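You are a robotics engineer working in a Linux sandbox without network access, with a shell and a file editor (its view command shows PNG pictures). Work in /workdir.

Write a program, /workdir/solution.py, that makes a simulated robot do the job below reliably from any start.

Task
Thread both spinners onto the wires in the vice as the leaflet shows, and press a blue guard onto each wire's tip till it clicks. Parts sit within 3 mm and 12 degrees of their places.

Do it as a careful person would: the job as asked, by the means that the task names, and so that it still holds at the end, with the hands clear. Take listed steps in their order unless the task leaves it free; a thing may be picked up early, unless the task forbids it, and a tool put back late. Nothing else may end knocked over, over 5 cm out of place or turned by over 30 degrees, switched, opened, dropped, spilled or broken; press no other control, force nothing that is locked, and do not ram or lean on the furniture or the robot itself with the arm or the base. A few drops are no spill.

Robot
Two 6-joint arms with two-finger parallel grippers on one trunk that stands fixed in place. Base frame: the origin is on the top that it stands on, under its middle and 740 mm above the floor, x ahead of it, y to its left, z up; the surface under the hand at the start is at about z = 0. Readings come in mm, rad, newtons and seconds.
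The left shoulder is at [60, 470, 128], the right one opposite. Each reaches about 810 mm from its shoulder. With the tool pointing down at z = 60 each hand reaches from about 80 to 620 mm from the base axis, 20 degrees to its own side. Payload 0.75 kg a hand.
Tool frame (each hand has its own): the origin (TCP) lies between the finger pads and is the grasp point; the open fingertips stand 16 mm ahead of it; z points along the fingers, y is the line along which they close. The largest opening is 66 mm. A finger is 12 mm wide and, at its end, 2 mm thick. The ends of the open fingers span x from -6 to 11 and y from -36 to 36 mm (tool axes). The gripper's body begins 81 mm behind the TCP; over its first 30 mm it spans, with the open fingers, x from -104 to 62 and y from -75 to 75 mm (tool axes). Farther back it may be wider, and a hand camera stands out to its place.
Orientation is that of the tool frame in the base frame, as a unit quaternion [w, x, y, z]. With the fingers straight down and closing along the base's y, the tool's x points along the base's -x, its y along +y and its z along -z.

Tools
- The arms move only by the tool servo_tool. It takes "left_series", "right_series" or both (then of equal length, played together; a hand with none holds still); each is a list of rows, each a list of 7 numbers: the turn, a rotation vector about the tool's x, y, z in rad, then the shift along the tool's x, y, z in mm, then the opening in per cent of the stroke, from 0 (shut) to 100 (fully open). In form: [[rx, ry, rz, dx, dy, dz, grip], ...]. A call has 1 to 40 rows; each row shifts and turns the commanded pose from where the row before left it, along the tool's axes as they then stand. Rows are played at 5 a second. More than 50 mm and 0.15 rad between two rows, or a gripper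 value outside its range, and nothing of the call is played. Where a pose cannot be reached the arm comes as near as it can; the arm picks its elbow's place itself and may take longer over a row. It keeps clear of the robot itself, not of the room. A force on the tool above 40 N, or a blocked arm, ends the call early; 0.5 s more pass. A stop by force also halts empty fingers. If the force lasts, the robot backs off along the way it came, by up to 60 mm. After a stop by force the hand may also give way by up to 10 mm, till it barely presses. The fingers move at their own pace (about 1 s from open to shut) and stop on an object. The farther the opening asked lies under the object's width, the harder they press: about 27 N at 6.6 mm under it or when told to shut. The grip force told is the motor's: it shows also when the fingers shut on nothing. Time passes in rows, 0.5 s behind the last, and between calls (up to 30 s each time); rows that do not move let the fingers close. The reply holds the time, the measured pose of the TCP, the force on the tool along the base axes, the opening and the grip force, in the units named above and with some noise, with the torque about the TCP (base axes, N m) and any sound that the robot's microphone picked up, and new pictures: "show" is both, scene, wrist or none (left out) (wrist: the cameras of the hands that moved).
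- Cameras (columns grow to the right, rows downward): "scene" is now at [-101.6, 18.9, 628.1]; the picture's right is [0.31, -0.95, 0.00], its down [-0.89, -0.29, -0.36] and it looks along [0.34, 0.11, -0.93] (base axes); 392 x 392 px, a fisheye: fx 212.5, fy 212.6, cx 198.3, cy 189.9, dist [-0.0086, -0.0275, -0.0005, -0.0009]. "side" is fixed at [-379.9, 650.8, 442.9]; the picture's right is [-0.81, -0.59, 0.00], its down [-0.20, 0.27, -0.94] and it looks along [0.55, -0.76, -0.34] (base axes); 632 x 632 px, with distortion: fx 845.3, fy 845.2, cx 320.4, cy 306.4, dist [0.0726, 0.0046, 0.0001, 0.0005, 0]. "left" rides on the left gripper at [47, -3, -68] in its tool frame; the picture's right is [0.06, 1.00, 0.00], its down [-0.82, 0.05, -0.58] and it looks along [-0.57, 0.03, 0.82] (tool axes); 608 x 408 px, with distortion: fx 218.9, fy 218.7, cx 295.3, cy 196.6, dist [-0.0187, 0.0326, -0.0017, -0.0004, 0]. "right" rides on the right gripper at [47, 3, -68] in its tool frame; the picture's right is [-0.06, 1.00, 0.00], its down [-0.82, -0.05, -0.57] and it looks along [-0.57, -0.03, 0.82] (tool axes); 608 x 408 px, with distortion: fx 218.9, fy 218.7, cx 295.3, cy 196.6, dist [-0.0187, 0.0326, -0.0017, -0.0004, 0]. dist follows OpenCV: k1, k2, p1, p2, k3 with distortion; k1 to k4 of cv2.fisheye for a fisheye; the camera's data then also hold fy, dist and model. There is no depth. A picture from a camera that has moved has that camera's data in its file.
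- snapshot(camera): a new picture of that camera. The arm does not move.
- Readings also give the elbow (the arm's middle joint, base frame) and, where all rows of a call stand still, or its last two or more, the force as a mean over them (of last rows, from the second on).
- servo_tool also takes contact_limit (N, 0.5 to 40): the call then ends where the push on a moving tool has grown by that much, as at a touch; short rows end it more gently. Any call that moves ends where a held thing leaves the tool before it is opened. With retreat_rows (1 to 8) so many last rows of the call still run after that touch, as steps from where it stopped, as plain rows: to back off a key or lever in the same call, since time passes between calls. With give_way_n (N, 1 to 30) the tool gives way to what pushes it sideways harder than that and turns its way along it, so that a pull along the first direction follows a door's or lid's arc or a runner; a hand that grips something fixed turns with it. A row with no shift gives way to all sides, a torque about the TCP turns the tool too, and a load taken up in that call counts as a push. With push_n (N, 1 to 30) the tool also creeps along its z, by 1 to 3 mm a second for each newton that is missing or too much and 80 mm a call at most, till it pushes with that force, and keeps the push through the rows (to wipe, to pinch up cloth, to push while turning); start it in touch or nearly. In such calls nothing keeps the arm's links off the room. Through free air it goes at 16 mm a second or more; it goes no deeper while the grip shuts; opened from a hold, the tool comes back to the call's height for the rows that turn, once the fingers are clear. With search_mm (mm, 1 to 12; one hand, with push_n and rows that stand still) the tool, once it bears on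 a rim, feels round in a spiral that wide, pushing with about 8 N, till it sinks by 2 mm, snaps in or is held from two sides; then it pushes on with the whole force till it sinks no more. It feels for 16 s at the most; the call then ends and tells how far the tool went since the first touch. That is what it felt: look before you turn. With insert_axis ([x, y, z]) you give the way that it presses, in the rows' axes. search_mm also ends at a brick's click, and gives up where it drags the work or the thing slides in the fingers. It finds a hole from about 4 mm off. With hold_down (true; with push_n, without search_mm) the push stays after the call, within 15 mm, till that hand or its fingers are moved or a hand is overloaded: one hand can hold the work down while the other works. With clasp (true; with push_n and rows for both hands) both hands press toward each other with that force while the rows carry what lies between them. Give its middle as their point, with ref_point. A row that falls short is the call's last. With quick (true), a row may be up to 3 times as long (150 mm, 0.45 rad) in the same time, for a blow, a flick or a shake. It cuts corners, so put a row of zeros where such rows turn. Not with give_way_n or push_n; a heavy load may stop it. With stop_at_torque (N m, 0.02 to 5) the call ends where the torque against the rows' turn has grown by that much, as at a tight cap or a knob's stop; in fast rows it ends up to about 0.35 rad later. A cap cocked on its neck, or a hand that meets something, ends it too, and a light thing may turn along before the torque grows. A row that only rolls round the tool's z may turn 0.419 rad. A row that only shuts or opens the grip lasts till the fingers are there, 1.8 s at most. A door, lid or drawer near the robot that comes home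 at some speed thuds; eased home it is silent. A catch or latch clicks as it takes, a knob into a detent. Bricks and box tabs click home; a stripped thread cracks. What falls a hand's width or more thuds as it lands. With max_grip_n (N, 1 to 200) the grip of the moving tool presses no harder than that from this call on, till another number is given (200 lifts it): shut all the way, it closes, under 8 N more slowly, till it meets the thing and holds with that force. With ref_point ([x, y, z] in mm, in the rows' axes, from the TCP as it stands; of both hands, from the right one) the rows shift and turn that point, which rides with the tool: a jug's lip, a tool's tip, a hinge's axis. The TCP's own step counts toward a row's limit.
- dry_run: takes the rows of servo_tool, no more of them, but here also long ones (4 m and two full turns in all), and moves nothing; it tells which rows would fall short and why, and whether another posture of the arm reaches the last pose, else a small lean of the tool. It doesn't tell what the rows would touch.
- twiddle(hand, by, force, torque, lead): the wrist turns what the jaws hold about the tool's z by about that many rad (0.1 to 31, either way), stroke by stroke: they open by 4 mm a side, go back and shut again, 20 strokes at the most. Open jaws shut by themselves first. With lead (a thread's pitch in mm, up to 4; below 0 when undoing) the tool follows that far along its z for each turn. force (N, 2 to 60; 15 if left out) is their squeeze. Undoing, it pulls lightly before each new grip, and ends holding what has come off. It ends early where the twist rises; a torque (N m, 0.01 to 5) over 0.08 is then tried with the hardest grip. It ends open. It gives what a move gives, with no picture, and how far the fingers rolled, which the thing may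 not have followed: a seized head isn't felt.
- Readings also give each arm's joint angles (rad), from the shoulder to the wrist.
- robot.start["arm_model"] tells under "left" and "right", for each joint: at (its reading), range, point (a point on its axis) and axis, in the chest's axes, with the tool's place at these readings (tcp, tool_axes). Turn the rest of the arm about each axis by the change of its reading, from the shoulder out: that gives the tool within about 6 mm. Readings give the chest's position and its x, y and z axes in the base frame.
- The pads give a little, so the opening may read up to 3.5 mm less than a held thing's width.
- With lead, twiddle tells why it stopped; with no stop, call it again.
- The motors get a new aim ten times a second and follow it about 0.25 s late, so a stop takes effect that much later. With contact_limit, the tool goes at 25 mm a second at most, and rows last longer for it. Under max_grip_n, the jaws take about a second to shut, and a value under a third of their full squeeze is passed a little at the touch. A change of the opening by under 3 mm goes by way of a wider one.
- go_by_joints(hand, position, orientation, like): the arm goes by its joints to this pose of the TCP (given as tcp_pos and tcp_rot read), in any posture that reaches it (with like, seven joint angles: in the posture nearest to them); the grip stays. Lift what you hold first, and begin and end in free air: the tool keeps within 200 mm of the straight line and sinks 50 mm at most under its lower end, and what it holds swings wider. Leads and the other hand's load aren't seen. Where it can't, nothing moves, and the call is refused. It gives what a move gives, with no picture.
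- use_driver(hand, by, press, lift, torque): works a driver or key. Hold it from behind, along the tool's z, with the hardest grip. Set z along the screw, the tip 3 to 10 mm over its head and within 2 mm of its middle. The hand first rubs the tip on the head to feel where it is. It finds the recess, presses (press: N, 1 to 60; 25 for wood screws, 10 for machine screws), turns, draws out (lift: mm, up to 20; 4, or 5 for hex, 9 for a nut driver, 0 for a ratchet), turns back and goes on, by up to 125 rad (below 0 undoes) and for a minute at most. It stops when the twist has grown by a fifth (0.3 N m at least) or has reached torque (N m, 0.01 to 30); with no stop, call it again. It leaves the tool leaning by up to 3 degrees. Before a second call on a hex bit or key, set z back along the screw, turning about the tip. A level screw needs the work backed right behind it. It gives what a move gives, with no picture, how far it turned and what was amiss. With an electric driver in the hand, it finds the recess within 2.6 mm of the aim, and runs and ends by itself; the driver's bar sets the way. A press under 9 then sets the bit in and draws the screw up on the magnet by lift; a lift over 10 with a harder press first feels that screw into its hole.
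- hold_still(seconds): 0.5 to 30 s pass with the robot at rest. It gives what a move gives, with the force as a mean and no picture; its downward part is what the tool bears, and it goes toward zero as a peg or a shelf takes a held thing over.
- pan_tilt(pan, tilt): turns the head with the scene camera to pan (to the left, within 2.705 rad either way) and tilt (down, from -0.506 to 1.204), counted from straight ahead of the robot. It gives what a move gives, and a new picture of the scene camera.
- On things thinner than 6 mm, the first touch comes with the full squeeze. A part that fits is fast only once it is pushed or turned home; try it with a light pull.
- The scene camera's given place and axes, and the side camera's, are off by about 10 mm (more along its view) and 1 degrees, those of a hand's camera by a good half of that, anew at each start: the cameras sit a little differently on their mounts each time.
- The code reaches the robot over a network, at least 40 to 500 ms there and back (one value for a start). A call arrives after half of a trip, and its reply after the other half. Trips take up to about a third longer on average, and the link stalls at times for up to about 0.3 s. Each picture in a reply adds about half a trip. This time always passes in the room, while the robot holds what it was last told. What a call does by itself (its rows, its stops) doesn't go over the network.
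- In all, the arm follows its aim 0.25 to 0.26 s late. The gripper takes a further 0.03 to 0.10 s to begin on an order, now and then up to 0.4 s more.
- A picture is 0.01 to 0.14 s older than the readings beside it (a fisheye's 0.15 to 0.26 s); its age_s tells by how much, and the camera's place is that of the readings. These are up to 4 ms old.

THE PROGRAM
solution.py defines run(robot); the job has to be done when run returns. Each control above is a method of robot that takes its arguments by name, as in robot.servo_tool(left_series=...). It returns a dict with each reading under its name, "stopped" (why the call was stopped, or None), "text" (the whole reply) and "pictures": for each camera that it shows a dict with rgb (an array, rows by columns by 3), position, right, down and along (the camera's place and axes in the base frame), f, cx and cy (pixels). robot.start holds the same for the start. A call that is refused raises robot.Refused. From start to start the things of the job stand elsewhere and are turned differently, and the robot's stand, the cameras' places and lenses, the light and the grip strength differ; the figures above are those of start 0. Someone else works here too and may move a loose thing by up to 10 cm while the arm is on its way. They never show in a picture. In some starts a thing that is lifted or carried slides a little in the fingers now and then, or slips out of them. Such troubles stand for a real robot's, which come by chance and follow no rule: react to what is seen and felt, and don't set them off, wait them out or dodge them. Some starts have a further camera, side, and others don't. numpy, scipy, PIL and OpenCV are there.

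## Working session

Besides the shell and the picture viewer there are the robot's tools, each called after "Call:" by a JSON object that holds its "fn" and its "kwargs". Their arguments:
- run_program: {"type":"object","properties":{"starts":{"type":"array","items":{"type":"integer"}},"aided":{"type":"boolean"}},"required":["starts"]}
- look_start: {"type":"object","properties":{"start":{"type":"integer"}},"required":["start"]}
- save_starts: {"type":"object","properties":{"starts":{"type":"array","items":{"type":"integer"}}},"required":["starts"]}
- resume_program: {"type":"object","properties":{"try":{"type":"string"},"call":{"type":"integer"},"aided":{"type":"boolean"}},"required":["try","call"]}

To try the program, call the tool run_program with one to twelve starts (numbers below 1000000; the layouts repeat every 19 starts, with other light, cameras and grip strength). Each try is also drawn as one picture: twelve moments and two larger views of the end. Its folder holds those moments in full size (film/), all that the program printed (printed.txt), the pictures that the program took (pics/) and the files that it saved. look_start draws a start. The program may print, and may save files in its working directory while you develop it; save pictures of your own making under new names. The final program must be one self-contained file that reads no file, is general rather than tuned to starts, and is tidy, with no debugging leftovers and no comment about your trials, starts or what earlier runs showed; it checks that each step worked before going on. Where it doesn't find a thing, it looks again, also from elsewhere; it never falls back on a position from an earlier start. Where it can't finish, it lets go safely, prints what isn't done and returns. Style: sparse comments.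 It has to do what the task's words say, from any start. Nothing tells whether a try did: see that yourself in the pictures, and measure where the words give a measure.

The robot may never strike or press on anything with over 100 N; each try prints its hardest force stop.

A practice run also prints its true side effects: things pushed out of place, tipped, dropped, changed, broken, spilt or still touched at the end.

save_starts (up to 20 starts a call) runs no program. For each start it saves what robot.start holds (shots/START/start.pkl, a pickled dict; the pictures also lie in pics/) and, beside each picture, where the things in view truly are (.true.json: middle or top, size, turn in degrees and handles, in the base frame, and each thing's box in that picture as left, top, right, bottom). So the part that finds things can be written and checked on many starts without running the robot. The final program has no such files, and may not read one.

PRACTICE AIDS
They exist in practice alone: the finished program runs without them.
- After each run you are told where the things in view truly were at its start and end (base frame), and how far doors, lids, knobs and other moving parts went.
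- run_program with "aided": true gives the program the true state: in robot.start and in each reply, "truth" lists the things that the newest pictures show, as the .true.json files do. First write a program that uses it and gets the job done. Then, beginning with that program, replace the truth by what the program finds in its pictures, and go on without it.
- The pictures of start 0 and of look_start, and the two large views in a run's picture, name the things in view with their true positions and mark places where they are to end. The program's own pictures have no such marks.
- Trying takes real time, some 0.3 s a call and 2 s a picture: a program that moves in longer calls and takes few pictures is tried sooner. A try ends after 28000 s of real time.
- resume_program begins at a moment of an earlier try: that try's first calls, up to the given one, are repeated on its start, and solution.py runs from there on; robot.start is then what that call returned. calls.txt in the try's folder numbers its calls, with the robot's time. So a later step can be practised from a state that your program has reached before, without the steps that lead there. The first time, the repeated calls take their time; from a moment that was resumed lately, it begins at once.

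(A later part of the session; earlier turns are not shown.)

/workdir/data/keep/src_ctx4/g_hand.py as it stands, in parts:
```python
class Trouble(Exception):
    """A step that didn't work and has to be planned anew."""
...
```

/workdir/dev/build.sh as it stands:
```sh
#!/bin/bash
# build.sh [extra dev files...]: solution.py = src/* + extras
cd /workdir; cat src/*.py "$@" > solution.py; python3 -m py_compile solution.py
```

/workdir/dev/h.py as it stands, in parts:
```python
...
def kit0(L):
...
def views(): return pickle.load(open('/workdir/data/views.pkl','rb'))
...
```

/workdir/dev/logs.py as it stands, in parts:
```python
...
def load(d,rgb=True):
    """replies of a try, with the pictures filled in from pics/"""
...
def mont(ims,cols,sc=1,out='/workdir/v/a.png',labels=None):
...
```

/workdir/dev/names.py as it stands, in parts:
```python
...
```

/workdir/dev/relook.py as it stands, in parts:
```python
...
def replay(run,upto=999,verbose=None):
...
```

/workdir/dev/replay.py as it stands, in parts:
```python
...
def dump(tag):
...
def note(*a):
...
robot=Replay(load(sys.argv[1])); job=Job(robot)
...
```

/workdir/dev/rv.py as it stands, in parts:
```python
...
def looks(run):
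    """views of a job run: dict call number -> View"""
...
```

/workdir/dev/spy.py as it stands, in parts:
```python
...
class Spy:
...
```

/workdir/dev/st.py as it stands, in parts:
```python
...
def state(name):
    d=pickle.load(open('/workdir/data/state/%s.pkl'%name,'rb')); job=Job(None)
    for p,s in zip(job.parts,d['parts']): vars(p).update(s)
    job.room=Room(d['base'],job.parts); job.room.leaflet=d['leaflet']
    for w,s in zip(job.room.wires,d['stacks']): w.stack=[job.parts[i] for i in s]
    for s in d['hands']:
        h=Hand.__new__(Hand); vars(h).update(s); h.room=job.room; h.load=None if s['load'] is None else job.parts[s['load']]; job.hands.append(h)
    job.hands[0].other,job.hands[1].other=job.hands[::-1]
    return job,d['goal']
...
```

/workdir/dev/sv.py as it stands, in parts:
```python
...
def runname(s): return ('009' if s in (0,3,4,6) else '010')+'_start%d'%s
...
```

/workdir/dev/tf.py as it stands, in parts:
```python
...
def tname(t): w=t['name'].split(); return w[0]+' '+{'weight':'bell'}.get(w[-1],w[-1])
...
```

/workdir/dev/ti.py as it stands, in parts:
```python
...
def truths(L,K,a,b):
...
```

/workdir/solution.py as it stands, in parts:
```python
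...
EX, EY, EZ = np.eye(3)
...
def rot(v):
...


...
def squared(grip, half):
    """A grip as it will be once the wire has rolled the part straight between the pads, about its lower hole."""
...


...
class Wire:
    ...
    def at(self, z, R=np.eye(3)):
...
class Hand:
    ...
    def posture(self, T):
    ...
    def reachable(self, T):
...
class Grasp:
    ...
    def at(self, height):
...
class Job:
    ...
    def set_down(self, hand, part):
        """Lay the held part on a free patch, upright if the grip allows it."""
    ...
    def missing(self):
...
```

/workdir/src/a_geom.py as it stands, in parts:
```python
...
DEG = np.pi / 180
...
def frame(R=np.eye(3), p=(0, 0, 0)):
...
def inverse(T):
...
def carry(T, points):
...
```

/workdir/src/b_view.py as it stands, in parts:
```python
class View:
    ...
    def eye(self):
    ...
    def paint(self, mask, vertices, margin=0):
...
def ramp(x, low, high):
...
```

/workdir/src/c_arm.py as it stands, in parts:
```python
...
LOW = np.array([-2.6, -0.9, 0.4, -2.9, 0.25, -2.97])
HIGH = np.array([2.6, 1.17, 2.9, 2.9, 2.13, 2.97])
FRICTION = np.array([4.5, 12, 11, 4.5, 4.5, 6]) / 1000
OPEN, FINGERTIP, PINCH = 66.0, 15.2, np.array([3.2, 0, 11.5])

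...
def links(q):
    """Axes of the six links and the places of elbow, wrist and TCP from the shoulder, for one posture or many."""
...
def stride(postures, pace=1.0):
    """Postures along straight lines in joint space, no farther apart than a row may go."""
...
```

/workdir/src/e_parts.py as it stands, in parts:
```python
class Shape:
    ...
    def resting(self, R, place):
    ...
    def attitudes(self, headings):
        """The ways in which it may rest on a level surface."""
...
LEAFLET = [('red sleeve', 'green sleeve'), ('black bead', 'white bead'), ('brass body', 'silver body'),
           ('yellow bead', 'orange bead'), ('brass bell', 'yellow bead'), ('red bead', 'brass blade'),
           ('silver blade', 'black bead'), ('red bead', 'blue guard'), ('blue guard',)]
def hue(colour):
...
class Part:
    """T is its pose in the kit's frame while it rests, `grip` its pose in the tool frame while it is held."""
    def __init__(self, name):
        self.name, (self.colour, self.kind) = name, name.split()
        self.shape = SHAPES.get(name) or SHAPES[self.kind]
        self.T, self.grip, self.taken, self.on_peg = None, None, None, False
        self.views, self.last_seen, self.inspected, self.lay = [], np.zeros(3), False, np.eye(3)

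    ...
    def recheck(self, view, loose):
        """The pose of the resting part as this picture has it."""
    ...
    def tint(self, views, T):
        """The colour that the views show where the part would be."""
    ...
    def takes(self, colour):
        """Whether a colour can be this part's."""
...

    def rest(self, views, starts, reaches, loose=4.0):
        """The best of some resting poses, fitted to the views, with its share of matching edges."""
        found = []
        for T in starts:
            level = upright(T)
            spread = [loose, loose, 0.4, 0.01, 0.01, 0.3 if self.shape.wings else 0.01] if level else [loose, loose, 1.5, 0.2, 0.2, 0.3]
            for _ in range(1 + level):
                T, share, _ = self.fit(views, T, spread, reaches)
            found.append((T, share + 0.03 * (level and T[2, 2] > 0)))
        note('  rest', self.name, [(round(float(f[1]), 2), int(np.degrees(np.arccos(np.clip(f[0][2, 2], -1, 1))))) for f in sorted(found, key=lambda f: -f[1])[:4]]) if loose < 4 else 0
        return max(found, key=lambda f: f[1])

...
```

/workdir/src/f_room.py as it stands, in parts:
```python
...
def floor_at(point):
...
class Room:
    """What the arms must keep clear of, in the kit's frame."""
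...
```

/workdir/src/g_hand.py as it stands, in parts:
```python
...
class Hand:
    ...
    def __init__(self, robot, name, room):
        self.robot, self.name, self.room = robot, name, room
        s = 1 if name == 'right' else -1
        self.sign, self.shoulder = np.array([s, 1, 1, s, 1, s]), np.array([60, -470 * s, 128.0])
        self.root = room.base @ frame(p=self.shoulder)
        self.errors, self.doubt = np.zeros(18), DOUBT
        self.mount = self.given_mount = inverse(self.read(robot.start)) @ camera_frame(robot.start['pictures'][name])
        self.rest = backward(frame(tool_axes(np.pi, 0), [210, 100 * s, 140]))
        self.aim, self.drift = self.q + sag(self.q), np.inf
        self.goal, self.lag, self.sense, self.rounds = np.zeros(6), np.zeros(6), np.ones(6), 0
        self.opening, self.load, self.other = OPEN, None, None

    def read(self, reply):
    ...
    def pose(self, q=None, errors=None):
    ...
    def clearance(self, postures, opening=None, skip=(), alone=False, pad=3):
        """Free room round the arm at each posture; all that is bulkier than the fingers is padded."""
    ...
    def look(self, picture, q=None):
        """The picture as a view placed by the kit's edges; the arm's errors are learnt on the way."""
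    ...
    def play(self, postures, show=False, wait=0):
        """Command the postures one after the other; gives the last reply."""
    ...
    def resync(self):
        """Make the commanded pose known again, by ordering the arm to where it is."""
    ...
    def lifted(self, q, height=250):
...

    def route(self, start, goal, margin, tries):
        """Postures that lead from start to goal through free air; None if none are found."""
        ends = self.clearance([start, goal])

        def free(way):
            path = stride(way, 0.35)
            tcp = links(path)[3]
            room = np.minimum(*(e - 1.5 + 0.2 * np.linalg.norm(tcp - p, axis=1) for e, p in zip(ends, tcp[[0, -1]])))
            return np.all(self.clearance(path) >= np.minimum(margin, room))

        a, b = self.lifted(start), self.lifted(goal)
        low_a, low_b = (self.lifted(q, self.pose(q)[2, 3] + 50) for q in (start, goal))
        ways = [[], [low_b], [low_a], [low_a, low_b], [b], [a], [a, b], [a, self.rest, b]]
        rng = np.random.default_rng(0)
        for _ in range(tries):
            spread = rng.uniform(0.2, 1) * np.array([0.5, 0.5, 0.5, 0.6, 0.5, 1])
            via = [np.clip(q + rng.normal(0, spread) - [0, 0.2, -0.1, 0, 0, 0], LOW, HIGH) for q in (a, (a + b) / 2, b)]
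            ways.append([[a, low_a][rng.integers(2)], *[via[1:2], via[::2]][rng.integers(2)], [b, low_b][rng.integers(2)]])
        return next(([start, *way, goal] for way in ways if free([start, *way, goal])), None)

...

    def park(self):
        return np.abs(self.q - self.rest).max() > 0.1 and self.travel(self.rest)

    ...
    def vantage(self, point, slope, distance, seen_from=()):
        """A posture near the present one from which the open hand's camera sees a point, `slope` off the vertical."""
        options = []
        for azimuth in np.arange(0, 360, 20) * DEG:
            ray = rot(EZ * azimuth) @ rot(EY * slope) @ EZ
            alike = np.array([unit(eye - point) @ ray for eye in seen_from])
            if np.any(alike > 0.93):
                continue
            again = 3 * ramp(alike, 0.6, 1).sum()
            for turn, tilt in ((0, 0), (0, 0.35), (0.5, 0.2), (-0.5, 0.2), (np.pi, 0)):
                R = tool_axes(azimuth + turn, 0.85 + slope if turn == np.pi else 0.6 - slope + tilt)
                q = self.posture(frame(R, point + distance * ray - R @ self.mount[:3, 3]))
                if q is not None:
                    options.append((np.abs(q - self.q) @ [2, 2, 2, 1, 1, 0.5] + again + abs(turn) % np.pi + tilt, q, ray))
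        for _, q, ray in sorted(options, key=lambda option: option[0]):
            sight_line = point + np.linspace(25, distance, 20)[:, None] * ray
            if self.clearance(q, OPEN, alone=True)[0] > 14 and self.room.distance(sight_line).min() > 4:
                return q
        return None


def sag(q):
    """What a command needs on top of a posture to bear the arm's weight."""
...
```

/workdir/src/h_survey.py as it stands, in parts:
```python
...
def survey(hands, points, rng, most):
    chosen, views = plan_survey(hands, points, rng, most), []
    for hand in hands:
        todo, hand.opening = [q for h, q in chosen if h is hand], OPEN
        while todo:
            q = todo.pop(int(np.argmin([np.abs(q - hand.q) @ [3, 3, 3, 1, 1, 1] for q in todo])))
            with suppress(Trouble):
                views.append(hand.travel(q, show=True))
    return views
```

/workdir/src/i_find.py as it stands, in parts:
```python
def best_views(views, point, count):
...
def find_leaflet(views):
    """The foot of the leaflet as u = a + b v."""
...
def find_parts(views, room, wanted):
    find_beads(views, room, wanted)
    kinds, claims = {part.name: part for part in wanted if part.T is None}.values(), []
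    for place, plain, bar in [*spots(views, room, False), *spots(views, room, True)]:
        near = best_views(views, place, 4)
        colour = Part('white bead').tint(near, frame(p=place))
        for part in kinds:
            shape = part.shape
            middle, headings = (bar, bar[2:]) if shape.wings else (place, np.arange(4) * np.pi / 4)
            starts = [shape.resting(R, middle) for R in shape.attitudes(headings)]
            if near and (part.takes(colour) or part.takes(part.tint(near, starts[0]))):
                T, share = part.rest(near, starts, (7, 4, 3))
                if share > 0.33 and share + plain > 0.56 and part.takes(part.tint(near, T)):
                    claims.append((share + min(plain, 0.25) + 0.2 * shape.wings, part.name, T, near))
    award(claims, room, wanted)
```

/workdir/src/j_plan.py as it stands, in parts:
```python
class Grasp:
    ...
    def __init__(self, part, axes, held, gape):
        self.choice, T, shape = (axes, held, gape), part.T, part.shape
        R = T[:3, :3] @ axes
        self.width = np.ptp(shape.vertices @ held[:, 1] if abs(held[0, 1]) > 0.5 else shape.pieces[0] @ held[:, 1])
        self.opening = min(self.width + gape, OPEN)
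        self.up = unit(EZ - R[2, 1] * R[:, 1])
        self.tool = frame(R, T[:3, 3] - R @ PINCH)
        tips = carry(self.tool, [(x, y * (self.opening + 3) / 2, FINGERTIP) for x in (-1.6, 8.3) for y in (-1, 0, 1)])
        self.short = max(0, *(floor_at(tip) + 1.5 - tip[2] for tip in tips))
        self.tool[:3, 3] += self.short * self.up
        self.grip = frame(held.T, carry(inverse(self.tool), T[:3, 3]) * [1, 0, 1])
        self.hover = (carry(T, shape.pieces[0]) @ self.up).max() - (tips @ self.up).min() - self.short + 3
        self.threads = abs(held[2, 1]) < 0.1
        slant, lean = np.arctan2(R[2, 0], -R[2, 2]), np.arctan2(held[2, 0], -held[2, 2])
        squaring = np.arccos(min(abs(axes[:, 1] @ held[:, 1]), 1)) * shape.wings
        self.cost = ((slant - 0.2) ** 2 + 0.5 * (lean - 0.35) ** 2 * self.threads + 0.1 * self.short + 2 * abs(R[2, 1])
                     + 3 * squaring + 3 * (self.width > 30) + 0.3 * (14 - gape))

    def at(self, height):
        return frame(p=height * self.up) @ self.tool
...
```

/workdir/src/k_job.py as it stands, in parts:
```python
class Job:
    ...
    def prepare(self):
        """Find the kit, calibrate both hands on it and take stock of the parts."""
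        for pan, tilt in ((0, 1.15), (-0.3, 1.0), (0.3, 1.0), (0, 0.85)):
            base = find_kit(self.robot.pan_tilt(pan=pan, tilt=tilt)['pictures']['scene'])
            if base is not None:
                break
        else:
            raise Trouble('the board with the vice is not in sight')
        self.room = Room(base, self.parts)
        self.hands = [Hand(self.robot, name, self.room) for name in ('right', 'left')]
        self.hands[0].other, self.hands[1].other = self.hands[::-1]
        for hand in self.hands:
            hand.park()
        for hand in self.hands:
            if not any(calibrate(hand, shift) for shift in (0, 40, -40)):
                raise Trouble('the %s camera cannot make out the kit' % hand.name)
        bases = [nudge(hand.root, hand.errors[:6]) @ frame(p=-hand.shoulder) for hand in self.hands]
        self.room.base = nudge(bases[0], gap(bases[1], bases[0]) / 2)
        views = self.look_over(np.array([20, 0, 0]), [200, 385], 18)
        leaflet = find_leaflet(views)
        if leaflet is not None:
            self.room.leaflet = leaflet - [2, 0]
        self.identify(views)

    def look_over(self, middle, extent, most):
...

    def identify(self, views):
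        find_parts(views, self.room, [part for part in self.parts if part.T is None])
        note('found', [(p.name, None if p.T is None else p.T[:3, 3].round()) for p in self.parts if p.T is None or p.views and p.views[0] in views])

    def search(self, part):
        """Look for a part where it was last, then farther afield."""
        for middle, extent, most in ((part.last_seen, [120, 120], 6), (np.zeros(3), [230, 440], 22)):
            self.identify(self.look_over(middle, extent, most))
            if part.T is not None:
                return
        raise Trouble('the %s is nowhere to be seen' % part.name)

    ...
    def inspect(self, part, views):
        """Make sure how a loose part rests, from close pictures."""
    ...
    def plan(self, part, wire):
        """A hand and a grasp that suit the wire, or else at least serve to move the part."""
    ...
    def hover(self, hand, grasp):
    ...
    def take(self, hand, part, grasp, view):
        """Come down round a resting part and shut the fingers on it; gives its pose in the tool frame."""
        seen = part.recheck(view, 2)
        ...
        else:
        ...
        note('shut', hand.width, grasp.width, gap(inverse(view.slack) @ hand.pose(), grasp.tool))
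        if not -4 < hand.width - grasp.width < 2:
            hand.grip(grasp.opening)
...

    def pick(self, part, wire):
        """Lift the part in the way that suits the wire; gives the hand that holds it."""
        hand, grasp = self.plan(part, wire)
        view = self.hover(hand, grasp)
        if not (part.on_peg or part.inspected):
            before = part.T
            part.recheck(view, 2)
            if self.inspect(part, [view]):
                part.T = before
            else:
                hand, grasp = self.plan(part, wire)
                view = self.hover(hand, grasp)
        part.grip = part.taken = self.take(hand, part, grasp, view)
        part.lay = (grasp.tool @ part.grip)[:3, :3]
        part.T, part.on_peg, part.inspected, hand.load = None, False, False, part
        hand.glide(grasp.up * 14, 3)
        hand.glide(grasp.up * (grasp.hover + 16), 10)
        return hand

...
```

```bash
cd /workdir && export OMP_NUM_THREADS=1 OPENBLAS_NUM_THREADS=1 && cat > dev/mksv.py <<'E'
"""data/surveys.pkl: for every run the survey views (light form) and the truth at that time"""
from dev.ti import *
import dev.sv as sv
def job(run):
    L,D=looks(run); K=inverse(kit0(L)); notes=open('runs/%s/notes.txt'%run).read()
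    end=int(re.search(r'^(\d+) t\d+ found',notes,re.M).group(1)); cal=[int(x) for x in re.findall(r'^(\d+) t\d+ calibrated',notes,re.M)]
    ns=[n for n in sorted(D) if n<=end]; ns=[n for n in ns if n>max(cal)] if cal else ns[6:]
    return dict(K=K,views=[{k:D[n][k] for k in('pic','T','tool','width')} for n in ns],truth=uniq(truths(L,K,0,end+1)))
def uniq(tr):
    out=[]
    for t in tr:
        if not any(o['name']==t['name'] and np.linalg.norm(o['p']-t['p'])<15 for o in out): out.append(t)
    return out
def old(s):
    run=sv.runname(s); L=load(run); S=pickle.load(open('/workdir/runs/'+run+'/views.pkl','rb')); K=inverse(kit0(L))
    rs=[r for r in L if r.get('pictures') and r['name']=='servo_tool'][-len(S):]; V=[]
    for r,(T,tool,_) in zip(rs,S):
        name=list(r['pictures'])[0]; V.append(dict(pic=r['pictures'][name],T=T,tool=tool,width=r[name+'_width']))
    return dict(K=K,views=V,truth=uniq(truths(L,K,0,len(L))))
if __name__=='__main__':
    f='data/surveys.pkl'; S=pickle.load(open(f,'rb')) if os.path.exists(f) else {sv.runname(s):old(s) for s in sv.SS}
    for d in sorted(glob.glob('runs/*/notes.txt')):
        run=d.split('/')[1]
        if int(run[:3])>=18 and run not in S and ' found ' in open(d).read() and load(run,False)[0].get('truth'): S[run]=job(run)
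    pickle.dump(S,open(f,'wb')); print(len(S))
E
python3 -m dev.mksv; cat > dev/bc.py <<'E'
from dev.ti import *
S=pickle.load(open('data/surveys.pkl','rb')); ims=[]; lab=[]; rows=[]
for run,s in S.items():
    V=[mk(d) for d in s['views']]
    for t in s['truth']:
        if tname(t) not in ('silver blade','brass blade','silver body','brass body','brass bell'): continue
        p=Part(tname(t)); near=best_views(V,t['p'],4); sh=p.shape
        T,share=p.rest(near,[sh.resting(R,t['p']) for R in sh.attitudes([t['yaw']*DEG] if sh.wings else np.arange(4)*np.pi/4)],(7,4,3))
        px=[]
        for v in near:
            inside=np.zeros_like(v.hidden)
            for piece in sh.pieces: v.paint(inside,carry(T,piece))
            px.append(np.log(v.rgb[(cv2.erode(inside,None)>0)&(v.hidden==0)]+12))
        white=[Part('white bead').tint(best_views(V,np.array([23,140,22.]),4),frame(p=[23,140,22]))]
        rows.append(dict(run=run,name=p.name,px=px,floor=floor_at(t['p']),share=share,white=white[0],T=T))
        if sh.wings: ims.append((255*(aim(near[0],t['p'],30,100,T[:3,1])/255.)**.7).astype(np.uint8)); lab.append(run[-2:]+p.name[0])
pickle.dump(rows,open('data/metal.pkl','wb'))
o=sorted(range(len(ims)),key=lambda i:lab[i][-1]); mont([ims[i] for i in o],13,labels=[lab[i] for i in o])
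E
python3 -m dev.bc
```

```text
32
```

View /workdir/v/a.png

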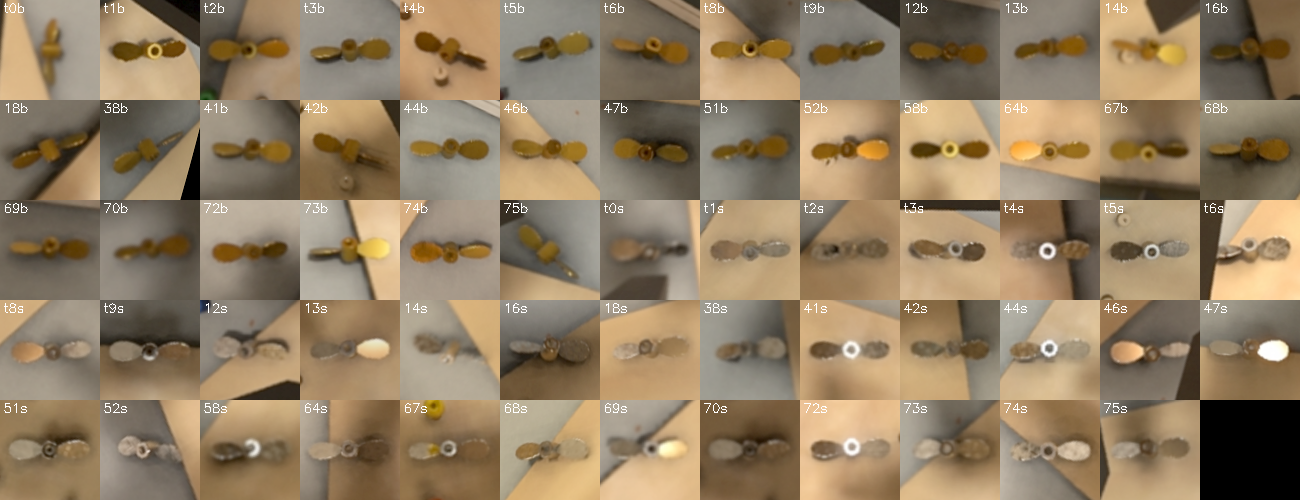

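```bash
cd /workdir && export OMP_NUM_THREADS=1 OPENBLAS_NUM_THREADS=1 && cat > dev/bc2.py <<'E'
from dev.h import *
rows=pickle.load(open('data/metal.pkl','rb'))
for off in (12,4):
  for name in ('brass blade','silver blade','brass body','silver body','brass bell'):
    H=[]
    for r in rows:
        if r['name']!=name: continue
        c=np.exp(np.vstack(r['px']))-12; m=np.log(np.median(c,0)+off); h=hue(np.log(c+off))
        H.append([*hue(m),np.percentile(h[:,1],25),np.median(h[:,1]-h[:,0]),int(r['run'].split('start')[1])])
    H=np.array(H); print(off,name,len(H))
    for k,l in enumerate(('rg','gb','gb25','gb-rg')):
        o=np.argsort(H[:,k]); print('     ',l,'min',H[o[:3],k],H[o[:3],4].astype(int),'med %.2f'%np.median(H[:,k]),'max',H[o[-3:],k],H[o[-3:],4].astype(int))
E
python3 -m dev.bc2
```

```text
12 brass blade 32
      rg min [0.25 0.27 0.28] [75  5 73] med 0.39 max [0.49 0.5  0.5 ] [64  4 74]
      gb min [0.82 0.91 0.92] [70 12 75] med 1.10 max [1.28 1.29 1.33] [ 4  8 42]
      gb25 min [0.53 0.56 0.72] [75 70  0] med 0.83 max [1.05 1.08 1.08] [52  8 64]
      gb-rg min [0.41 0.55 0.55] [70 13  3] med 0.67 max [0.8  0.81 0.81] [64 46  8]
12 silver blade 32
      rg min [0.13 0.13 0.16] [44 38 47] med 0.24 max [0.28 0.28 0.32] [ 3 18 67]
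      gb min [0.2  0.21 0.23] [38 74 52] med 0.34 max [0.46 0.46 0.49] [18  3 67]
      gb25 min [0.07 0.16 0.19] [38 52 74] med 0.23 max [0.31 0.36 0.37] [58 68 42]
      gb-rg min [0.03 0.05 0.06] [52 46 38] med 0.10 max [0.17 0.19 0.2 ] [58 68 42]
12 brass body 32
      rg min [0.24 0.26 0.29] [47  1  9] med 0.41 max [0.48 0.49 0.51] [70 74 41]
      gb min [0.84 0.85 0.89] [16 73 69] med 1.13 max [1.35 1.41 1.51] [74 38 41]
      gb25 min [0.63 0.63 0.66] [ 1 69 75] med 0.80 max [1.03 1.03 1.05] [38 67 41]
      gb-rg min [0.53 0.53 0.54] [ 1 69 75] med 0.63 max [0.78 0.82 0.83] [67  8 38]
12 silver body 32
      rg min [0.09 0.1  0.11] [47  5 67] med 0.19 max [0.26 0.26 0.28] [ 0 13  3]
      gb min [0.15 0.18 0.18] [16  5 75] med 0.34 max [0.43 0.44 0.47] [ 3  6 68]
      gb25 min [0.12 0.12 0.14] [ 9 16  5] med 0.21 max [0.33 0.38 0.38] [41  3 68]
      gb-rg min [0.04 0.05 0.06] [16 52 75] med 0.10 max [0.16 0.18 0.23] [ 0 38 68]
12 brass bell 32
      rg min [0.26 0.3  0.3 ] [51 75  3] med 0.40 max [0.45 0.49 0.5 ] [ 2  4 72]
      gb min [0.77 0.94 0.95] [ 3 14 51] med 1.14 max [1.42 1.44 1.44] [68 72 42]
      gb25 min [0.48 0.61 0.64] [ 3 14  0] med 0.83 max [1.08 1.13 1.14] [74 68 42]
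      gb-rg min [0.44 0.53 0.54] [ 3  0 14] med 0.72 max [0.89 0.89 0.9 ] [74 47 42]
4 brass blade 32
      rg min [0.28 0.3  0.31] [75  5 73] med 0.44 max [0.54 0.54 0.55] [58 74  4]
      gb min [1.08 1.12 1.13] [14 75 70] med 1.43 max [1.76 1.78 1.86] [ 1 58 42]
      gb25 min [0.62 0.71 0.85] [75 70  0] med 1.03 max [1.35 1.37 1.39] [64  1  8]
      gb-rg min [0.65 0.77 0.79] [70 14 75] med 0.92 max [1.2 1.2 1.3] [58  1 42]
4 silver blade 32
      rg min [0.14 0.15 0.17] [44 38 47] med 0.26 max [0.3  0.31 0.35] [70  3 67]
      gb min [0.22 0.23 0.25] [38 74 52] med 0.38 max [0.51 0.54 0.56] [18  3 67]
      gb25 min [0.07 0.17 0.21] [38 52 74] med 0.25 max [0.35 0.39 0.43] [58 68 42]
      gb-rg min [0.04 0.06 0.07] [52 46 38] med 0.12 max [0.2  0.21 0.25] [58 68 42]
4 brass body 32
      rg min [0.26 0.29 0.33] [47  1  9] med 0.44 max [0.53 0.53 0.55] [74  6 41]
      gb min [1.04 1.04 1.08] [16 73 69] med 1.40 max [1.79 1.83 1.94] [ 2 38 41]
      gb25 min [0.75 0.75 0.8 ] [ 1 69 72] med 0.95 max [1.31 1.31 1.32] [38  6 41]
      gb-rg min [0.7  0.71 0.74] [69  1  0] med 0.90 max [1.15 1.19 1.22] [ 8 67 38]
4 silver body 32
      rg min [0.1  0.11 0.12] [47  5 67] med 0.20 max [0.27 0.28 0.31] [ 0 13  3]
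      gb min [0.16 0.2  0.21] [16 75 47] med 0.39 max [0.48 0.49 0.53] [13  3 68]
      gb25 min [0.13 0.13 0.16] [ 9 16 75] med 0.23 max [0.38 0.43 0.44] [41  3 68]
      gb-rg min [0.04 0.06 0.06] [16 75 52] med 0.11 max [0.19 0.21 0.28] [41 38 68]
4 brass bell 32
      rg min [0.28 0.33 0.34] [51  3 75] med 0.44 max [0.5  0.54 0.54] [ 2  4 72]
      gb min [0.9  1.12 1.14] [ 3 14 51] med 1.43 max [1.86 1.89 1.92] [68 72 42]
      gb25 min [0.55 0.7  0.71] [ 3 14  0] med 1.00 max [1.38 1.42 1.48] [ 9 68 42]
      gb-rg min [0.54 0.67 0.69] [ 3  0 14] med 0.97 max [1.28 1.3  1.37] [68 47 42]
```

```bash
cd /workdir && export OMP_NUM_THREADS=1 OPENBLAS_NUM_THREADS=1 && python3 - <<'E'
from dev.ed import sub
s=open('src/g_hand.py').read(); a=s.index('    def route(self'); b=s.index('    def park(self')
s=s[:a]+'''    def route(self, start, goal, margin, rounds):
        """Postures that lead from start to goal through free air, by plain ways or two random trees; else None."""
        ends, tips = self.clearance([start, goal]), links(np.array([start, goal]))[3]

        def follow(*way):
            path = stride(way, 0.35)
            room = (ends - 1.5 + 0.2 * np.linalg.norm(links(path)[3][:, None] - tips, axis=2)).min(1)
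            blocked = np.r_[self.clearance(path) < np.minimum(margin, room), True]
            return path[max(np.argmax(blocked) - 1, 0)], blocked.sum() == 1

        def grow(tree, target):
            branch = tree[np.argmin([np.abs(way[-1] - target) @ LEVERS for way in tree])]
            reached, free = follow(branch[-1], target)
            tree.append(branch + [reached if free else (branch[-1] + 3 * reached) / 4])
            return free

        a, b = self.lifted(start), self.lifted(goal)
        low_a, low_b = (self.lifted(q, self.pose(q)[2, 3] + 50) for q in (start, goal))
        for via in ([], [low_b], [low_a], [low_a, low_b], [b], [a], [a, b], [a, self.rest, b]):
            if follow(start, *via, goal)[1]:
                return [start, *via, goal]
        trees, known = ([[start]], [[goal]]), np.array([start, a, goal, b, self.rest])
        for i in range(rounds):
            grow(trees[i % 2], np.clip(self.rng.dirichlet([0.4] * 5) @ known + self.rng.normal(0, 0.35, 6), LOW, HIGH))
            if grow(trees[1 - i % 2], trees[i % 2][-1][-1]):
                ahead, way = trees[0][-1][1:] + trees[1][-1][-2::-1], [start]
                while ahead:
                    skip = next(j for j in reversed(range(len(ahead))) if j == 0 or follow(way[-1], ahead[j])[1])
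                    way, ahead = way + [ahead[skip]], ahead[skip + 1:]
                return way
        return None

    def travel(self, goal, show=False, margin=18):
        if self.drift == np.inf or self.drift > 400 and not self.load and self.clearance(self.q)[0] > 20:
            self.resync()
        start = self.aim - sag(self.aim)
        way = self.route(start, goal, margin, 0)
        if goal is not self.rest and (way is None or self.clearance(goal)[0] < margin) and self.other.park():
            way = None
        way = way or self.route(start, goal, margin, 150) or self.route(start, goal, margin / 2, 400)
        if way is None:
            raise Trouble('no free way for the %s arm' % self.name)
        path = stride(way)
        tight = self.clearance(path) < 12
        path = np.vstack([np.linspace(path[i], path[i + 1], 2 + 2 * tight[i:i + 2].any())[1:] for i in range(len(path) - 1)])
        reply = self.play([q + sag(q) for q in path], show)
        return self.look(reply['pictures'][self.name]) if show else reply

'''+s[b:]
open('src/g_hand.py','w').write(s)
sub('src/g_hand.py',"""        self.robot, self.name, self.room = robot, name, room
""","""        self.robot, self.name, self.room, self.rng = robot, name, room, np.random.default_rng(1)
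""")
sub('src/g_hand.py',"np.abs(q - self.q) @ [2, 2, 2, 1, 1, 0.5]","np.abs(q - self.q) @ LEVERS")
sub('src/h_survey.py',"np.abs(q - hand.q) @ [3, 3, 3, 1, 1, 1]","np.abs(q - hand.q) @ LEVERS")
sub('src/c_arm.py',"""OPEN, FINGERTIP""","""LEVERS = np.array([2, 2, 2, 1, 1, 0.5])
OPEN, FINGERTIP""")
sub('dev/st.py',"h.room=job.room;","h.room=job.room; h.rng=np.random.default_rng(1);")
E
cat > dev/trr.py <<'E'
from dev.st import *
for name in sys.argv[1:]:
    job,(hn,goal,start)=state(name); h=[h for h in job.hands if h.name==hn][0]; print(name)
    for k in range(6):
        t0=time.time(); m=18; w=h.route(start,goal,18,150)
        if w is None: m=9; w=h.route(start,goal,9,400)
        if w is None: print('  none',time.time()-t0); continue
        P=stride(w,.1); c=h.clearance(P); print('  m',m,len(w),'rows',len(stride(w)),'direct',len(stride([start,goal])),'min %.1f'%c.min(),'%.1fs'%(time.time()-t0),[h.pose(q)[:3,3].round().tolist() for q in w[1:-1]])
E
python3 -m dev.trr 019_start67_276 019_start64_269 019_start68_333 019_start68_335
```

```text
019_start67_276
  m 18 3 rows 11 direct 10 min -0.7 0.2s [[7.0, -243.0, 141.0]]
  m 18 3 rows 13 direct 10 min -0.7 0.1s [[37.0, -338.0, 196.0]]
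  m 18 3 rows 11 direct 10 min -0.8 0.1s [[30.0, -186.0, 160.0]]
  m 18 3 rows 14 direct 10 min -0.7 0.1s [[-91.0, -107.0, 205.0]]
  m 18 3 rows 11 direct 10 min -0.8 0.1s [[2.0, -329.0, 219.0]]
  m 18 3 rows 16 direct 10 min -0.7 0.1s [[-199.0, -131.0, 195.0]]
019_start64_269
  m 18 3 rows 43 direct 36 min 14.0 0.8s [[-22.0, -152.0, 265.0]]
  m 18 3 rows 38 direct 36 min 14.0 0.3s [[-25.0, -257.0, 250.0]]
  m 18 3 rows 44 direct 36 min 14.0 0.6s [[180.0, -228.0, 232.0]]
  m 18 3 rows 44 direct 36 min 14.0 0.3s [[85.0, -292.0, 428.0]]
  m 18 3 rows 44 direct 36 min 14.0 0.5s [[53.0, -156.0, 425.0]]
  m 18 4 rows 38 direct 36 min 14.0 1.0s [[-128.0, -116.0, 128.0], [-31.0, -259.0, 88.0]]
019_start68_333
  m 18 3 rows 29 direct 18 min 27.2 0.3s [[-10.0, -162.0, 309.0]]
  m 18 3 rows 25 direct 18 min 27.2 0.3s [[116.0, -91.0, 283.0]]
  m 18 3 rows 20 direct 18 min 27.2 0.3s [[-90.0, -179.0, 233.0]]
  m 18 3 rows 45 direct 18 min 27.2 0.6s [[128.0, -31.0, 265.0]]
  m 18 3 rows 22 direct 18 min 27.2 0.3s [[75.0, -23.0, 340.0]]
  m 18 3 rows 24 direct 18 min 27.2 0.4s [[89.0, -162.0, 192.0]]
019_start68_335
  m 18 3 rows 29 direct 18 min 27.2 0.5s [[-10.0, -162.0, 309.0]]
  m 18 3 rows 25 direct 18 min 27.2 0.4s [[116.0, -91.0, 283.0]]
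  m 18 3 rows 19 direct 18 min 27.2 0.4s [[-90.0, -179.0, 233.0]]
  m 18 3 rows 45 direct 18 min 27.2 0.6s [[128.0, -31.0, 265.0]]
  m 18 3 rows 22 direct 18 min 27.2 0.3s [[75.0, -23.0, 340.0]]
  m 18 3 rows 24 direct 18 min 27.2 0.3s [[89.0, -163.0, 192.0]]
```

```bash
cd /workdir && export OMP_NUM_THREADS=1 OPENBLAS_NUM_THREADS=1 && python3 - <<'E'
from dev.ed import sub
sub('src/e_parts.py','''    def rest(self, views''','''    def matches(self, views, T):
        """The stricter test for a fitted pose: brass in the shade is nearly grey, but still yellowish."""
        colour = self.tint(views, T)
        return self.takes(colour) and not (self.colour in ('silver', 'white', 'black') and hue(colour) @ [-1, 1] > 0.32)

    def rest(self, views''')
sub('src/i_find.py',"and part.takes(part.tint(near, T)):","and part.matches(near, T):")
sub('src/e_parts.py',"self.views, self.last_seen, self.inspected, self.lay = [], np.zeros(3), False, np.eye(3)","self.views, self.last_seen, self.inspected, self.lay, self.failed_grasps = [], np.zeros(3), False, np.eye(3), []")
sub('src/j_plan.py',"""+ 3 * squaring + 3 * (self.width > 30) + 0.3 * (14 - gape))
""","""+ 3 * squaring + 3 * (self.width > 30) + 0.3 * (14 - gape)
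                     + sum(ramp(np.trace(R.T @ failed), 2, 3) for failed in part.failed_grasps))
""")
sub('src/k_job.py',"""        views = self.look_over(np.array([20, 0, 0]), [200, 385], 18)
        leaflet = find_leaflet(views)
        if leaflet is not None:
            self.room.leaflet = leaflet - [2, 0]
        self.identify(views)
""","""        views = []
        for _ in range(3):
            views += self.look_over(np.array([20, 0, 0]), [200, 385], 18)
            leaflet = find_leaflet(views)
            if leaflet is not None:
                self.room.leaflet = leaflet - [2, 0]
            self.identify(views, anew=True)
            if all(part.T is not None for part in self.parts):
                break
""")
sub('src/k_job.py',"""    def identify(self, views):
        find_parts(""","""    def identify(self, views, anew):
        \"\"\"Find the missing parts, or all loose ones anew, since one may have been taken for another.\"\"\"
        for part in self.parts:
            if anew and not any(part in wire.stack for wire in self.room.wires):
                part.T, part.on_peg = None, False
        find_parts(""")
sub('src/k_job.py',"""        for middle, extent, most in ((part.last_seen, [120, 120], 6), (np.zeros(3), [230, 440], 22)):
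            self.identify(self.look_over(middle, extent, most))
""","""        for middle, extent, most, anew in ((part.last_seen, [120, 120], 6, False), (np.zeros(3), [230, 440], 22, True)):
            self.identify(self.look_over(middle, extent, most), anew)
""")
sub('src/k_job.py',"""        hand, grasp = self.plan(part, wire)
        view = self.hover(hand, grasp)
        if not (part.on_peg or part.inspected):
            before = part.T
            part.recheck(view, 2)
            if self.inspect(part, [view]):
                part.T = before
            else:
                hand, grasp = self.plan(part, wire)
                view = self.hover(hand, grasp)
        part.grip = part.taken = self.take(hand, part, grasp, view)
""","""        hand, grasp = self.plan(part, wire)
        try:
            view = self.hover(hand, grasp)
            if not (part.on_peg or part.inspected):
                before = part.T
                part.recheck(view, 2)
                if self.inspect(part, [view]):
                    part.T = before
                else:
                    hand, grasp = self.plan(part, wire)
                    view = self.hover(hand, grasp)
            part.grip = part.taken = self.take(hand, part, grasp, view)
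        except Trouble:
            part.failed_grasps.append(grasp.tool[:3, :3])
            raise
""")
sub('src/k_job.py',"if not -4 < hand.width - grasp.width < 2:","if not -4 < hand.width - grasp.width < 1.5:")
E
cat > dev/tf.py <<'E'
"""finder test on data/surveys.pkl"""
from dev.rv import *
def tname(t): w=t['name'].split(); return w[0]+' '+{'weight':'bell'}.get(w[-1],w[-1])
def one(run):
    from dev.ti import err
    s=pickle.load(open('data/surveys.pkl','rb'))[run]; V=[mk(d) for d in s['views']]; tr=s['truth']; t0=time.time()
    parts=[Part(n) for step in LEAFLET for n in step]; room=Room(s['K'],parts)
    lf=find_leaflet(V); room.leaflet=lf if lf is not None else room.leaflet
    import dev.h; claims=[]; aw=dev.h.award
    def spy(c,*a): claims[:]=c; aw(c,*a)
    dev.h.award=spy; find_parts(V,room,parts); dev.h.award=aw; out='%s %.0fs: '%(run,time.time()-t0)
    for p in parts:
        if p.T is None: out+='MISSING '+p.name+'; '; continue
        e=err(p,p.T,tr)
        if e[0]>2.5 or e[1]>12 or e[2]>6: out+='%s e%.1f d%d y%d; '%(p.name,*e)
        mine=[c[0] for c in claims if c[2] is p.T]
        if mine:
            riv=[(c[0],c[1],np.linalg.norm((c[2]-p.T)[:3,3])) for c in claims if (c[1]==p.name)!=(np.linalg.norm((c[2]-p.T)[:3,3])<(12 if p.shape.wings and 'blade' not in c[1] else 8)) and not(p.kind=='guard' and c[1]==p.name) and not (c[1]==p.name and np.linalg.norm((c[2]-p.T)[:3,3])<25)]
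            if riv and max(riv)[0]>mine[0]-.12: out+='[%s %.2f vs %.2f %s %dmm] '%(p.name,mine[0],*max(riv))
    return out
if __name__=='__main__':
    from multiprocessing import Pool
    cv2.setNumThreads(1)
    for o in Pool(2).imap(one,sys.argv[1:] or list(pickle.load(open('data/surveys.pkl','rb')))): print(o,flush=True)
E
timeout 575 python3 -m dev.tf; grep -h " shut " runs/019*/notes.txt runs/018*/notes.txt | awk '{d=$4-$5; k=sprintf("%.0f",$5); if(!(k in lo)||d<lo[k])lo[k]=d; if(!(k in hi)||d>hi[k])hi[k]=d; n[k]++} END{for(k in n)print k,n[k],lo[k],hi[k]}' | sort -n
```

```text
009_start0 41s: [silver body 0.79 vs 0.78 silver body 381mm] 
010_start1 45s: 
010_start2 42s: [silver body 0.72 vs 0.73 silver body 471mm] 
009_start3 35s: silver body e4.9 d0 y0; [silver body 0.65 vs 0.77 silver body 257mm] 
009_start4 37s: [silver body 0.82 vs 0.77 silver blade 2mm] 
010_start5 33s: [silver body 0.81 vs 0.79 silver body 493mm] 
009_start6 34s: [silver body 0.79 vs 0.89 silver body 77mm] 
010_start8 37s: [silver body 0.87 vs 0.80 silver body 221mm] 
010_start9 31s: silver body e6.8 d83 y0; [silver body 0.78 vs 0.79 silver body 324mm] 
010_start12 36s: [silver body 0.69 vs 0.81 silver blade 1mm] 
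010_start13 37s: [silver body 0.85 vs 0.77 silver body 105mm] 
010_start14 36s: [silver body 0.72 vs 0.70 silver body 280mm] 
010_start16 36s: [silver body 0.91 vs 0.80 silver body 235mm] 
010_start18 40s: [silver body 0.72 vs 0.76 silver body 167mm] 
018_start38 48s: [silver body 0.79 vs 0.76 silver body 131mm] 
018_start41 40s: [silver body 0.80 vs 0.79 silver body 252mm] brass bell e1.0 d14 y0; 
018_start42 46s: [silver body 0.81 vs 0.80 silver blade 5mm] 
018_start44 38s: [red sleeve 0.90 vs 0.79 red sleeve 580mm] 
018_start46 46s: brass body e2.6 d2 y0; 
018_start47 50s: [silver body 0.88 vs 0.85 silver body 274mm] 
018_start51 46s: [silver body 0.83 vs 0.72 silver body 105mm] 
018_start52 38s: silver blade e2.2 d23 y2; [silver blade 0.92 vs 0.80 silver blade 412mm] 
019_start58 43s: [red sleeve 0.86 vs 0.84 red sleeve 252mm] [silver body 0.72 vs 0.79 silver body 45mm] 
019_start64 45s: [silver body 0.82 vs 0.75 silver body 130mm] 
019_start67 42s: [silver body 0.84 vs 0.84 silver body 221mm] 
019_start68 37s: [silver body 0.73 vs 0.80 silver body 489mm] 
019_start69 35s: [silver body 0.86 vs 0.77 silver body 332mm] [brass bell 0.92 vs 0.83 brass bell 224mm] 
019_start70 35s: [silver body 0.72 vs 0.81 silver body 499mm] 
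9 28 -0.7 -0.1
10 36 -1.46 -0.38
12 30 -3.1 -0.37
13 136 -1.87 -0.7
14 36 -2.4 -1.37
18 18 -2.5 -1.16
49 4 -1.5 -1.2
```

```bash
cd /workdir && export OMP_NUM_THREADS=1 OPENBLAS_NUM_THREADS=1 && cat > dev/mkclaims.py <<'E'
"""data/claims.pkl: all claims of the finder on data/surveys.pkl"""
from dev.tf import *
def one(run):
    s=pickle.load(open('data/surveys.pkl','rb'))[run]; V=[mk(d) for d in s['views']]
    parts=[Part(n) for step in LEAFLET for n in step]; room=Room(s['K'],parts)
    lf=find_leaflet(V); room.leaflet=lf if lf is not None else room.leaflet
    import dev.h; claims=[]; aw=dev.h.award
    def spy(c,*a): claims[:]=c; aw(c,*a)
    dev.h.award=spy; find_parts(V,room,parts); dev.h.award=aw
    P={p.name:p for p in parts}
    return run,dict(claims=[(c[0],c[1],c[2],P[c[1]].tint(c[3],c[2])) for c in claims],found=[(p.name,p.T) for p in parts],truth=s['truth'])
if __name__=='__main__':
    from multiprocessing import Pool
    cv2.setNumThreads(1)
    pickle.dump(dict(Pool(2).imap(one,list(pickle.load(open('data/surveys.pkl','rb'))))),open('data/claims.pkl','wb'))
E
python3 -m dev.mkclaims; cat > dev/cl.py <<'E'
from dev.ti import *
C=pickle.load(open('data/claims.pkl','rb'))
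for run,d in C.items():
    out=''; tr=d['truth']
    for name,T in d['found']:
        p=Part(name)
        if T is None: out+='MISSING '+name+'; '; continue
        e=err(p,T,tr)
        if e[0]>3 or e[1]>15 or e[2]>6: out+='%s e%.1f d%d y%d; '%(name,*e)
        mine=[c[0] for c in d['claims'] if c[1]==name and np.allclose(c[2],T)]
        if not mine: continue
        for c in d['claims']:
            if c[1]!=name or c[0]<mine[0]-.15 or np.linalg.norm((c[2]-T)[:3,3])<25: continue
            n2,T2=min((f for f in d['found'] if f[1] is not None),key=lambda f:np.linalg.norm((f[1]-c[2])[:3,3])); dist=np.linalg.norm((T2-c[2])[:3,3])
            if n2==name: continue
            own=[x[0] for x in d['claims'] if x[1]==n2 and np.allclose(x[2],T2)] or [9]
            if dist<(25 if 'blade' in n2 else 9):
                if own[0]-c[0]<.15: out+='[%s %.2f vs %.2f on %s %.2f] '%(name,mine[0],c[0],n2,own[0])
            else: out+='[%s %.2f vs %.2f FREE %s] '%(name,mine[0],c[0],c[2][:3,3].round())
    if out: print(run,out)
E
python3 -m dev.cl
```

```text
Still running in the background as job /tmp/bash_jobs.1000/68b09282cc1e (pid 7401).
```

```bash
cat /tmp/bash_jobs.1000/68b09282cc1e/stdout /tmp/bash_jobs.1000/68b09282cc1e/stderr
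```

```text
010_start2 [silver body 0.72 vs 0.59 FREE [ 26. 254.  14.]] [silver body 0.72 vs 0.61 FREE [ 78. 254.  15.]] 
009_start3 silver body e4.9 d0 y0; 
010_start9 silver body e6.8 d83 y0; 
018_start52 silver blade e2.2 d23 y2; 
```

```bash
cd /workdir && grep -h -B3 -A3 "PRESS" runs/019_start58/notes.txt runs/019_start69/notes.txt | cut -c1-130 | head -50; grep -h SLID runs/019*/notes.txt | cut -c1-100 | wc -l; grep -h -B1 SLID runs/019*/notes.txt | grep -v "^--" | paste - - | awk '$4!="" && $5!="bead"' | cut -c1-200
```

```text
373 t1099  force [0.20 0.90 2.50]
373 t1099 held blue guard 0.81 [ 0.38 0.04 -0.57 -0.01 0.02 -0. ] 246
373 t1099 entered [-0.01 -0.23 -4.98]
374 t1102 PRESS [-0.06 -0.5 -2.63] [-50.08 -49.35 175.7 ] [1.20 0.20 7.60] 11.50
375 t1103 PRESS [-0.09 -0.68 -4.83] [-50.04 -49.14 175.41] [0.90 -0.50 11.00] 11.50
376 t1105 !! None [heard: snap]
376 t1105 PRESS [-0.19 0.12 -6.42] [-49.94 -49.93 174.51] [0.10 -2.40 14.10] 11.50
381 t1113 on wire blue guard 0.89 [ 0.18 -0.06 0.44] 0.07 True
381 t1113 PICK blue guard right lean 16.00 cost 0.01 25.97 0 True
382 t1118 recheck blue guard 0.94 [-0.45 -0.23 0.04 0. 0. -0. ] 38
--
394 t1149  force [1.00 8.50 3.80]
394 t1149 held blue guard 0.65 [ 0.02 0.01 -1.09 0. 0.02 0. ] 240
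394 t1149 entered [-0.35 0.03 -6.82]
395 t1151 PRESS [ 0.47 0.42 -1.84] [-50.05 49.95 194.36] [1.80 7.30 4.10] 11.10
396 t1153 PRESS [ 0.46 0.41 -4.24] [-50.02 50.03 194.27] [-0.50 3.90 6.20] 11.10
397 t1155 PRESS [ 0.49 0.35 -6.65] [-50.02 50.17 194.21] [1.00 4.80 9.10] 11.10
398 t1156 PRESS [ 0.56 0.78 -9.05] [-50.06 49.77 194.13] [-0.40 -0.10 6.40] 11.10
399 t1158 !! None [heard: snap]
399 t1158 PRESS [ 0.9 0.89 -10.63] [-50.4 49.64 193.21] [-0.80 0.90 9.60] 11.10
403 t1166 on wire blue guard 0.96 [-0.23 -0.06 0.55] 0.88 True
404 t1168 on wire silver blade 0.67 [-0.66 0.03 0.83] 90.04 True
405 t1172 on wire brass blade 0.66 [-0.13 -1.25 1.16] 89.48 True
--
377 t994  force [0.30 0.70 3.00]
377 t994 held blue guard 0.70 [ 0.01 -0.06 -1.13 -0.01 -0.01 -0. ] 143
377 t994 entered [-0.27 -0.13 -4.92]
378 t996 PRESS [ 0.29 -0.05 -1.61] [-50.18 -50.04 175.58] [-0.20 3.30 9.30] 11.10
379 t997 !! None [heard: snap]
379 t997 PRESS [ 0.48 -0.4 -3.15] [-50.36 -49.67 174.61] [-1.00 3.10 11.60] 11.10
383 t1004 on wire blue guard 0.95 [-0.14 -0.18 0.4 ] -2.01 True
383 t1004 PICK blue guard right lean 16.00 cost 0.01 25.97 0 True
384 t1014 recheck blue guard 0.74 [-0.59 0.15 0.07 0. -0. -0. ] 71
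--
397 t1042  force [1.90 5.30 5.80]
397 t1042 held blue guard 0.88 [-0.17 -0.12 0.09 0. 0. -0. ] 166
397 t1042 entered [ 0.09 0.78 -5.95]
398 t1044 PRESS [ 0.15 -0.6 -2.35] [-50.14 50.75 195. ] [2.00 5.40 8.00] 11.40
399 t1045 PRESS [ 0.13 -0.64 -4.78] [-50.11 50.86 194.95] [1.80 2.90 9.30] 11.40
400 t1047 !! None [heard: snap]
400 t1047 PRESS [-0.11 0.26 -5.98] [-49.88 49.96 193.65] [1.50 1.90 12.00] 11.40
404 t1053 on wire blue guard 0.92 [-0.02 0.25 0.44] 1.27 True
405 t1054 on wire silver blade 0.63 [ 0.71 -0.15 1.04] 92.80 True
406 t1059 on wire brass blade 0.49 [ 0.61 -0.46 0.28] 89.63 True
35
160 t492 held silver body 0.39 [ 0.21 0.27 -0.08 0.02 0.09 0.01] 347	160 t492  SLID 0.67 0.10 [-2.21 -0.4 0.19 -0. -0. 0. ]
160 t448 held silver body 0.49 [-0.75 0.11 -0.49 -0.01 -0.01 -0. ] 239	160 t448  SLID 0.69 0.10 [-2.11 0.03 0.29 0.04 0.01 0.01]
150 t408 held brass body 0.45 [-0.17 -0.09 0.87 0.02 -0.09 0.01] 299	150 t408  SLID 0.65 0.10 [-1.31 -0.15 3.01 -0.05 -0.02 -0.02]
```

```bash
cd /workdir && export OMP_NUM_THREADS=1 OPENBLAS_NUM_THREADS=1
cat > dev/x4.py <<'E'


class GiveUp(Exception):
    pass


def inject(robot):
    rng = np.random.default_rng(int(abs(sum(robot.start['right_tcp_pos'])) * 10))
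    drops = set(rng.choice(17, 2, replace=False).tolist()); moves = set(rng.choice(17, 1).tolist()); done = set(); fails = [0]
    pick, thread, press, straighten, search = Job.pick, Job.thread, Job.press, Job.straighten, Job.search

    def my_thread(job, hand, part, wire, R, low):
        i = job.parts.index(part)
        if i in drops:
            drops.remove(i)
            goal = hand.reachable(wire.at(wire.tip[2] + part.shape.half + 35, R) @ inverse(squared(part.grip, part.shape.half)))
            way = hand.route(hand.aim - sag(hand.aim), goal, 18, 300)
            if way is not None:
                path = stride(way); k = int(rng.integers(1, len(path)))
                hand.play([q + sag(q) for q in path[1:k + 1]]); hand.opening = hand.width + 8; hand.play([], wait=2); hand.opening = 0; hand.play([], wait=2)
                note('INJECT drop', part.name, hand.pose()[:3, 3]); raise Trouble('dropped the %s' % part.name)
        if i in moves:
            moves.remove(i); note('INJECT set_down', part.name); return job.set_down(hand, part)
        if part.shape.wings and part not in done:
            done.add(part)
            for a in rng.permutation([-1.2, -0.6, -0.3, 0.3, 0.6, 1.2]):
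                R2 = rot(EZ * a) @ R; qs = [hand.posture(wire.at(z, R2) @ inverse(part.grip)) for z in (low, wire.tip[2], wire.tip[2] + 42)]
                if all(q is not None for q in qs) and hand.clearance(qs, hand.width + 10, [wire, part, *wire.stack], alone=True).min() > 6:
                    note('INJECT askew', part.name, np.degrees(a)); R = R2; break
        return thread(job, hand, part, wire, R, low)

    def my_press(job, hand, part):
        if 'press' not in done and rng.random() < 0.6:
            done.add('press'); note('INJECT no press'); return
        return press(job, hand, part)

    def my_straighten(job, part, wire):
        if not job.missing() or rng.random() < 0.5:
            note('STRAIGHTEN', part.name); return straighten(job, part, wire)

    def my_search(job, part):
        if fails[0] >= 3: raise GiveUp(part.name)
        try: search(job, part); fails[0] = 0
        except Trouble: fails[0] += 1; raise
    Job.thread, Job.press, Job.straighten, Job.search = my_thread, my_press, my_straighten, my_search


plain_run = run


def run(robot):
    import traceback
    try:
        spy = Spy(robot); inject(spy); plain_run(spy)
        note('END')
    except Exception:
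        note('CRASH', traceback.format_exc())
        print(traceback.format_exc()[-300:])
E
dev/build.sh dev/spy.py dev/x4.py && python3 dev/names.py solution.py
```

```text
undefined set()
unused {'__getattr__', 'os', '_', 'time', '__init__'}
attrs? ['as_matrix', 'as_quat', 'as_rotvec', 'default_rng', 'dirichlet', 'findall', 'flush', 'format_exc', 'from_matrix', 'from_quat', 'go_by_joints', 'integers', 'pan_tilt', 'permutation', 'servo_tool', 'uniform', 'write']
```

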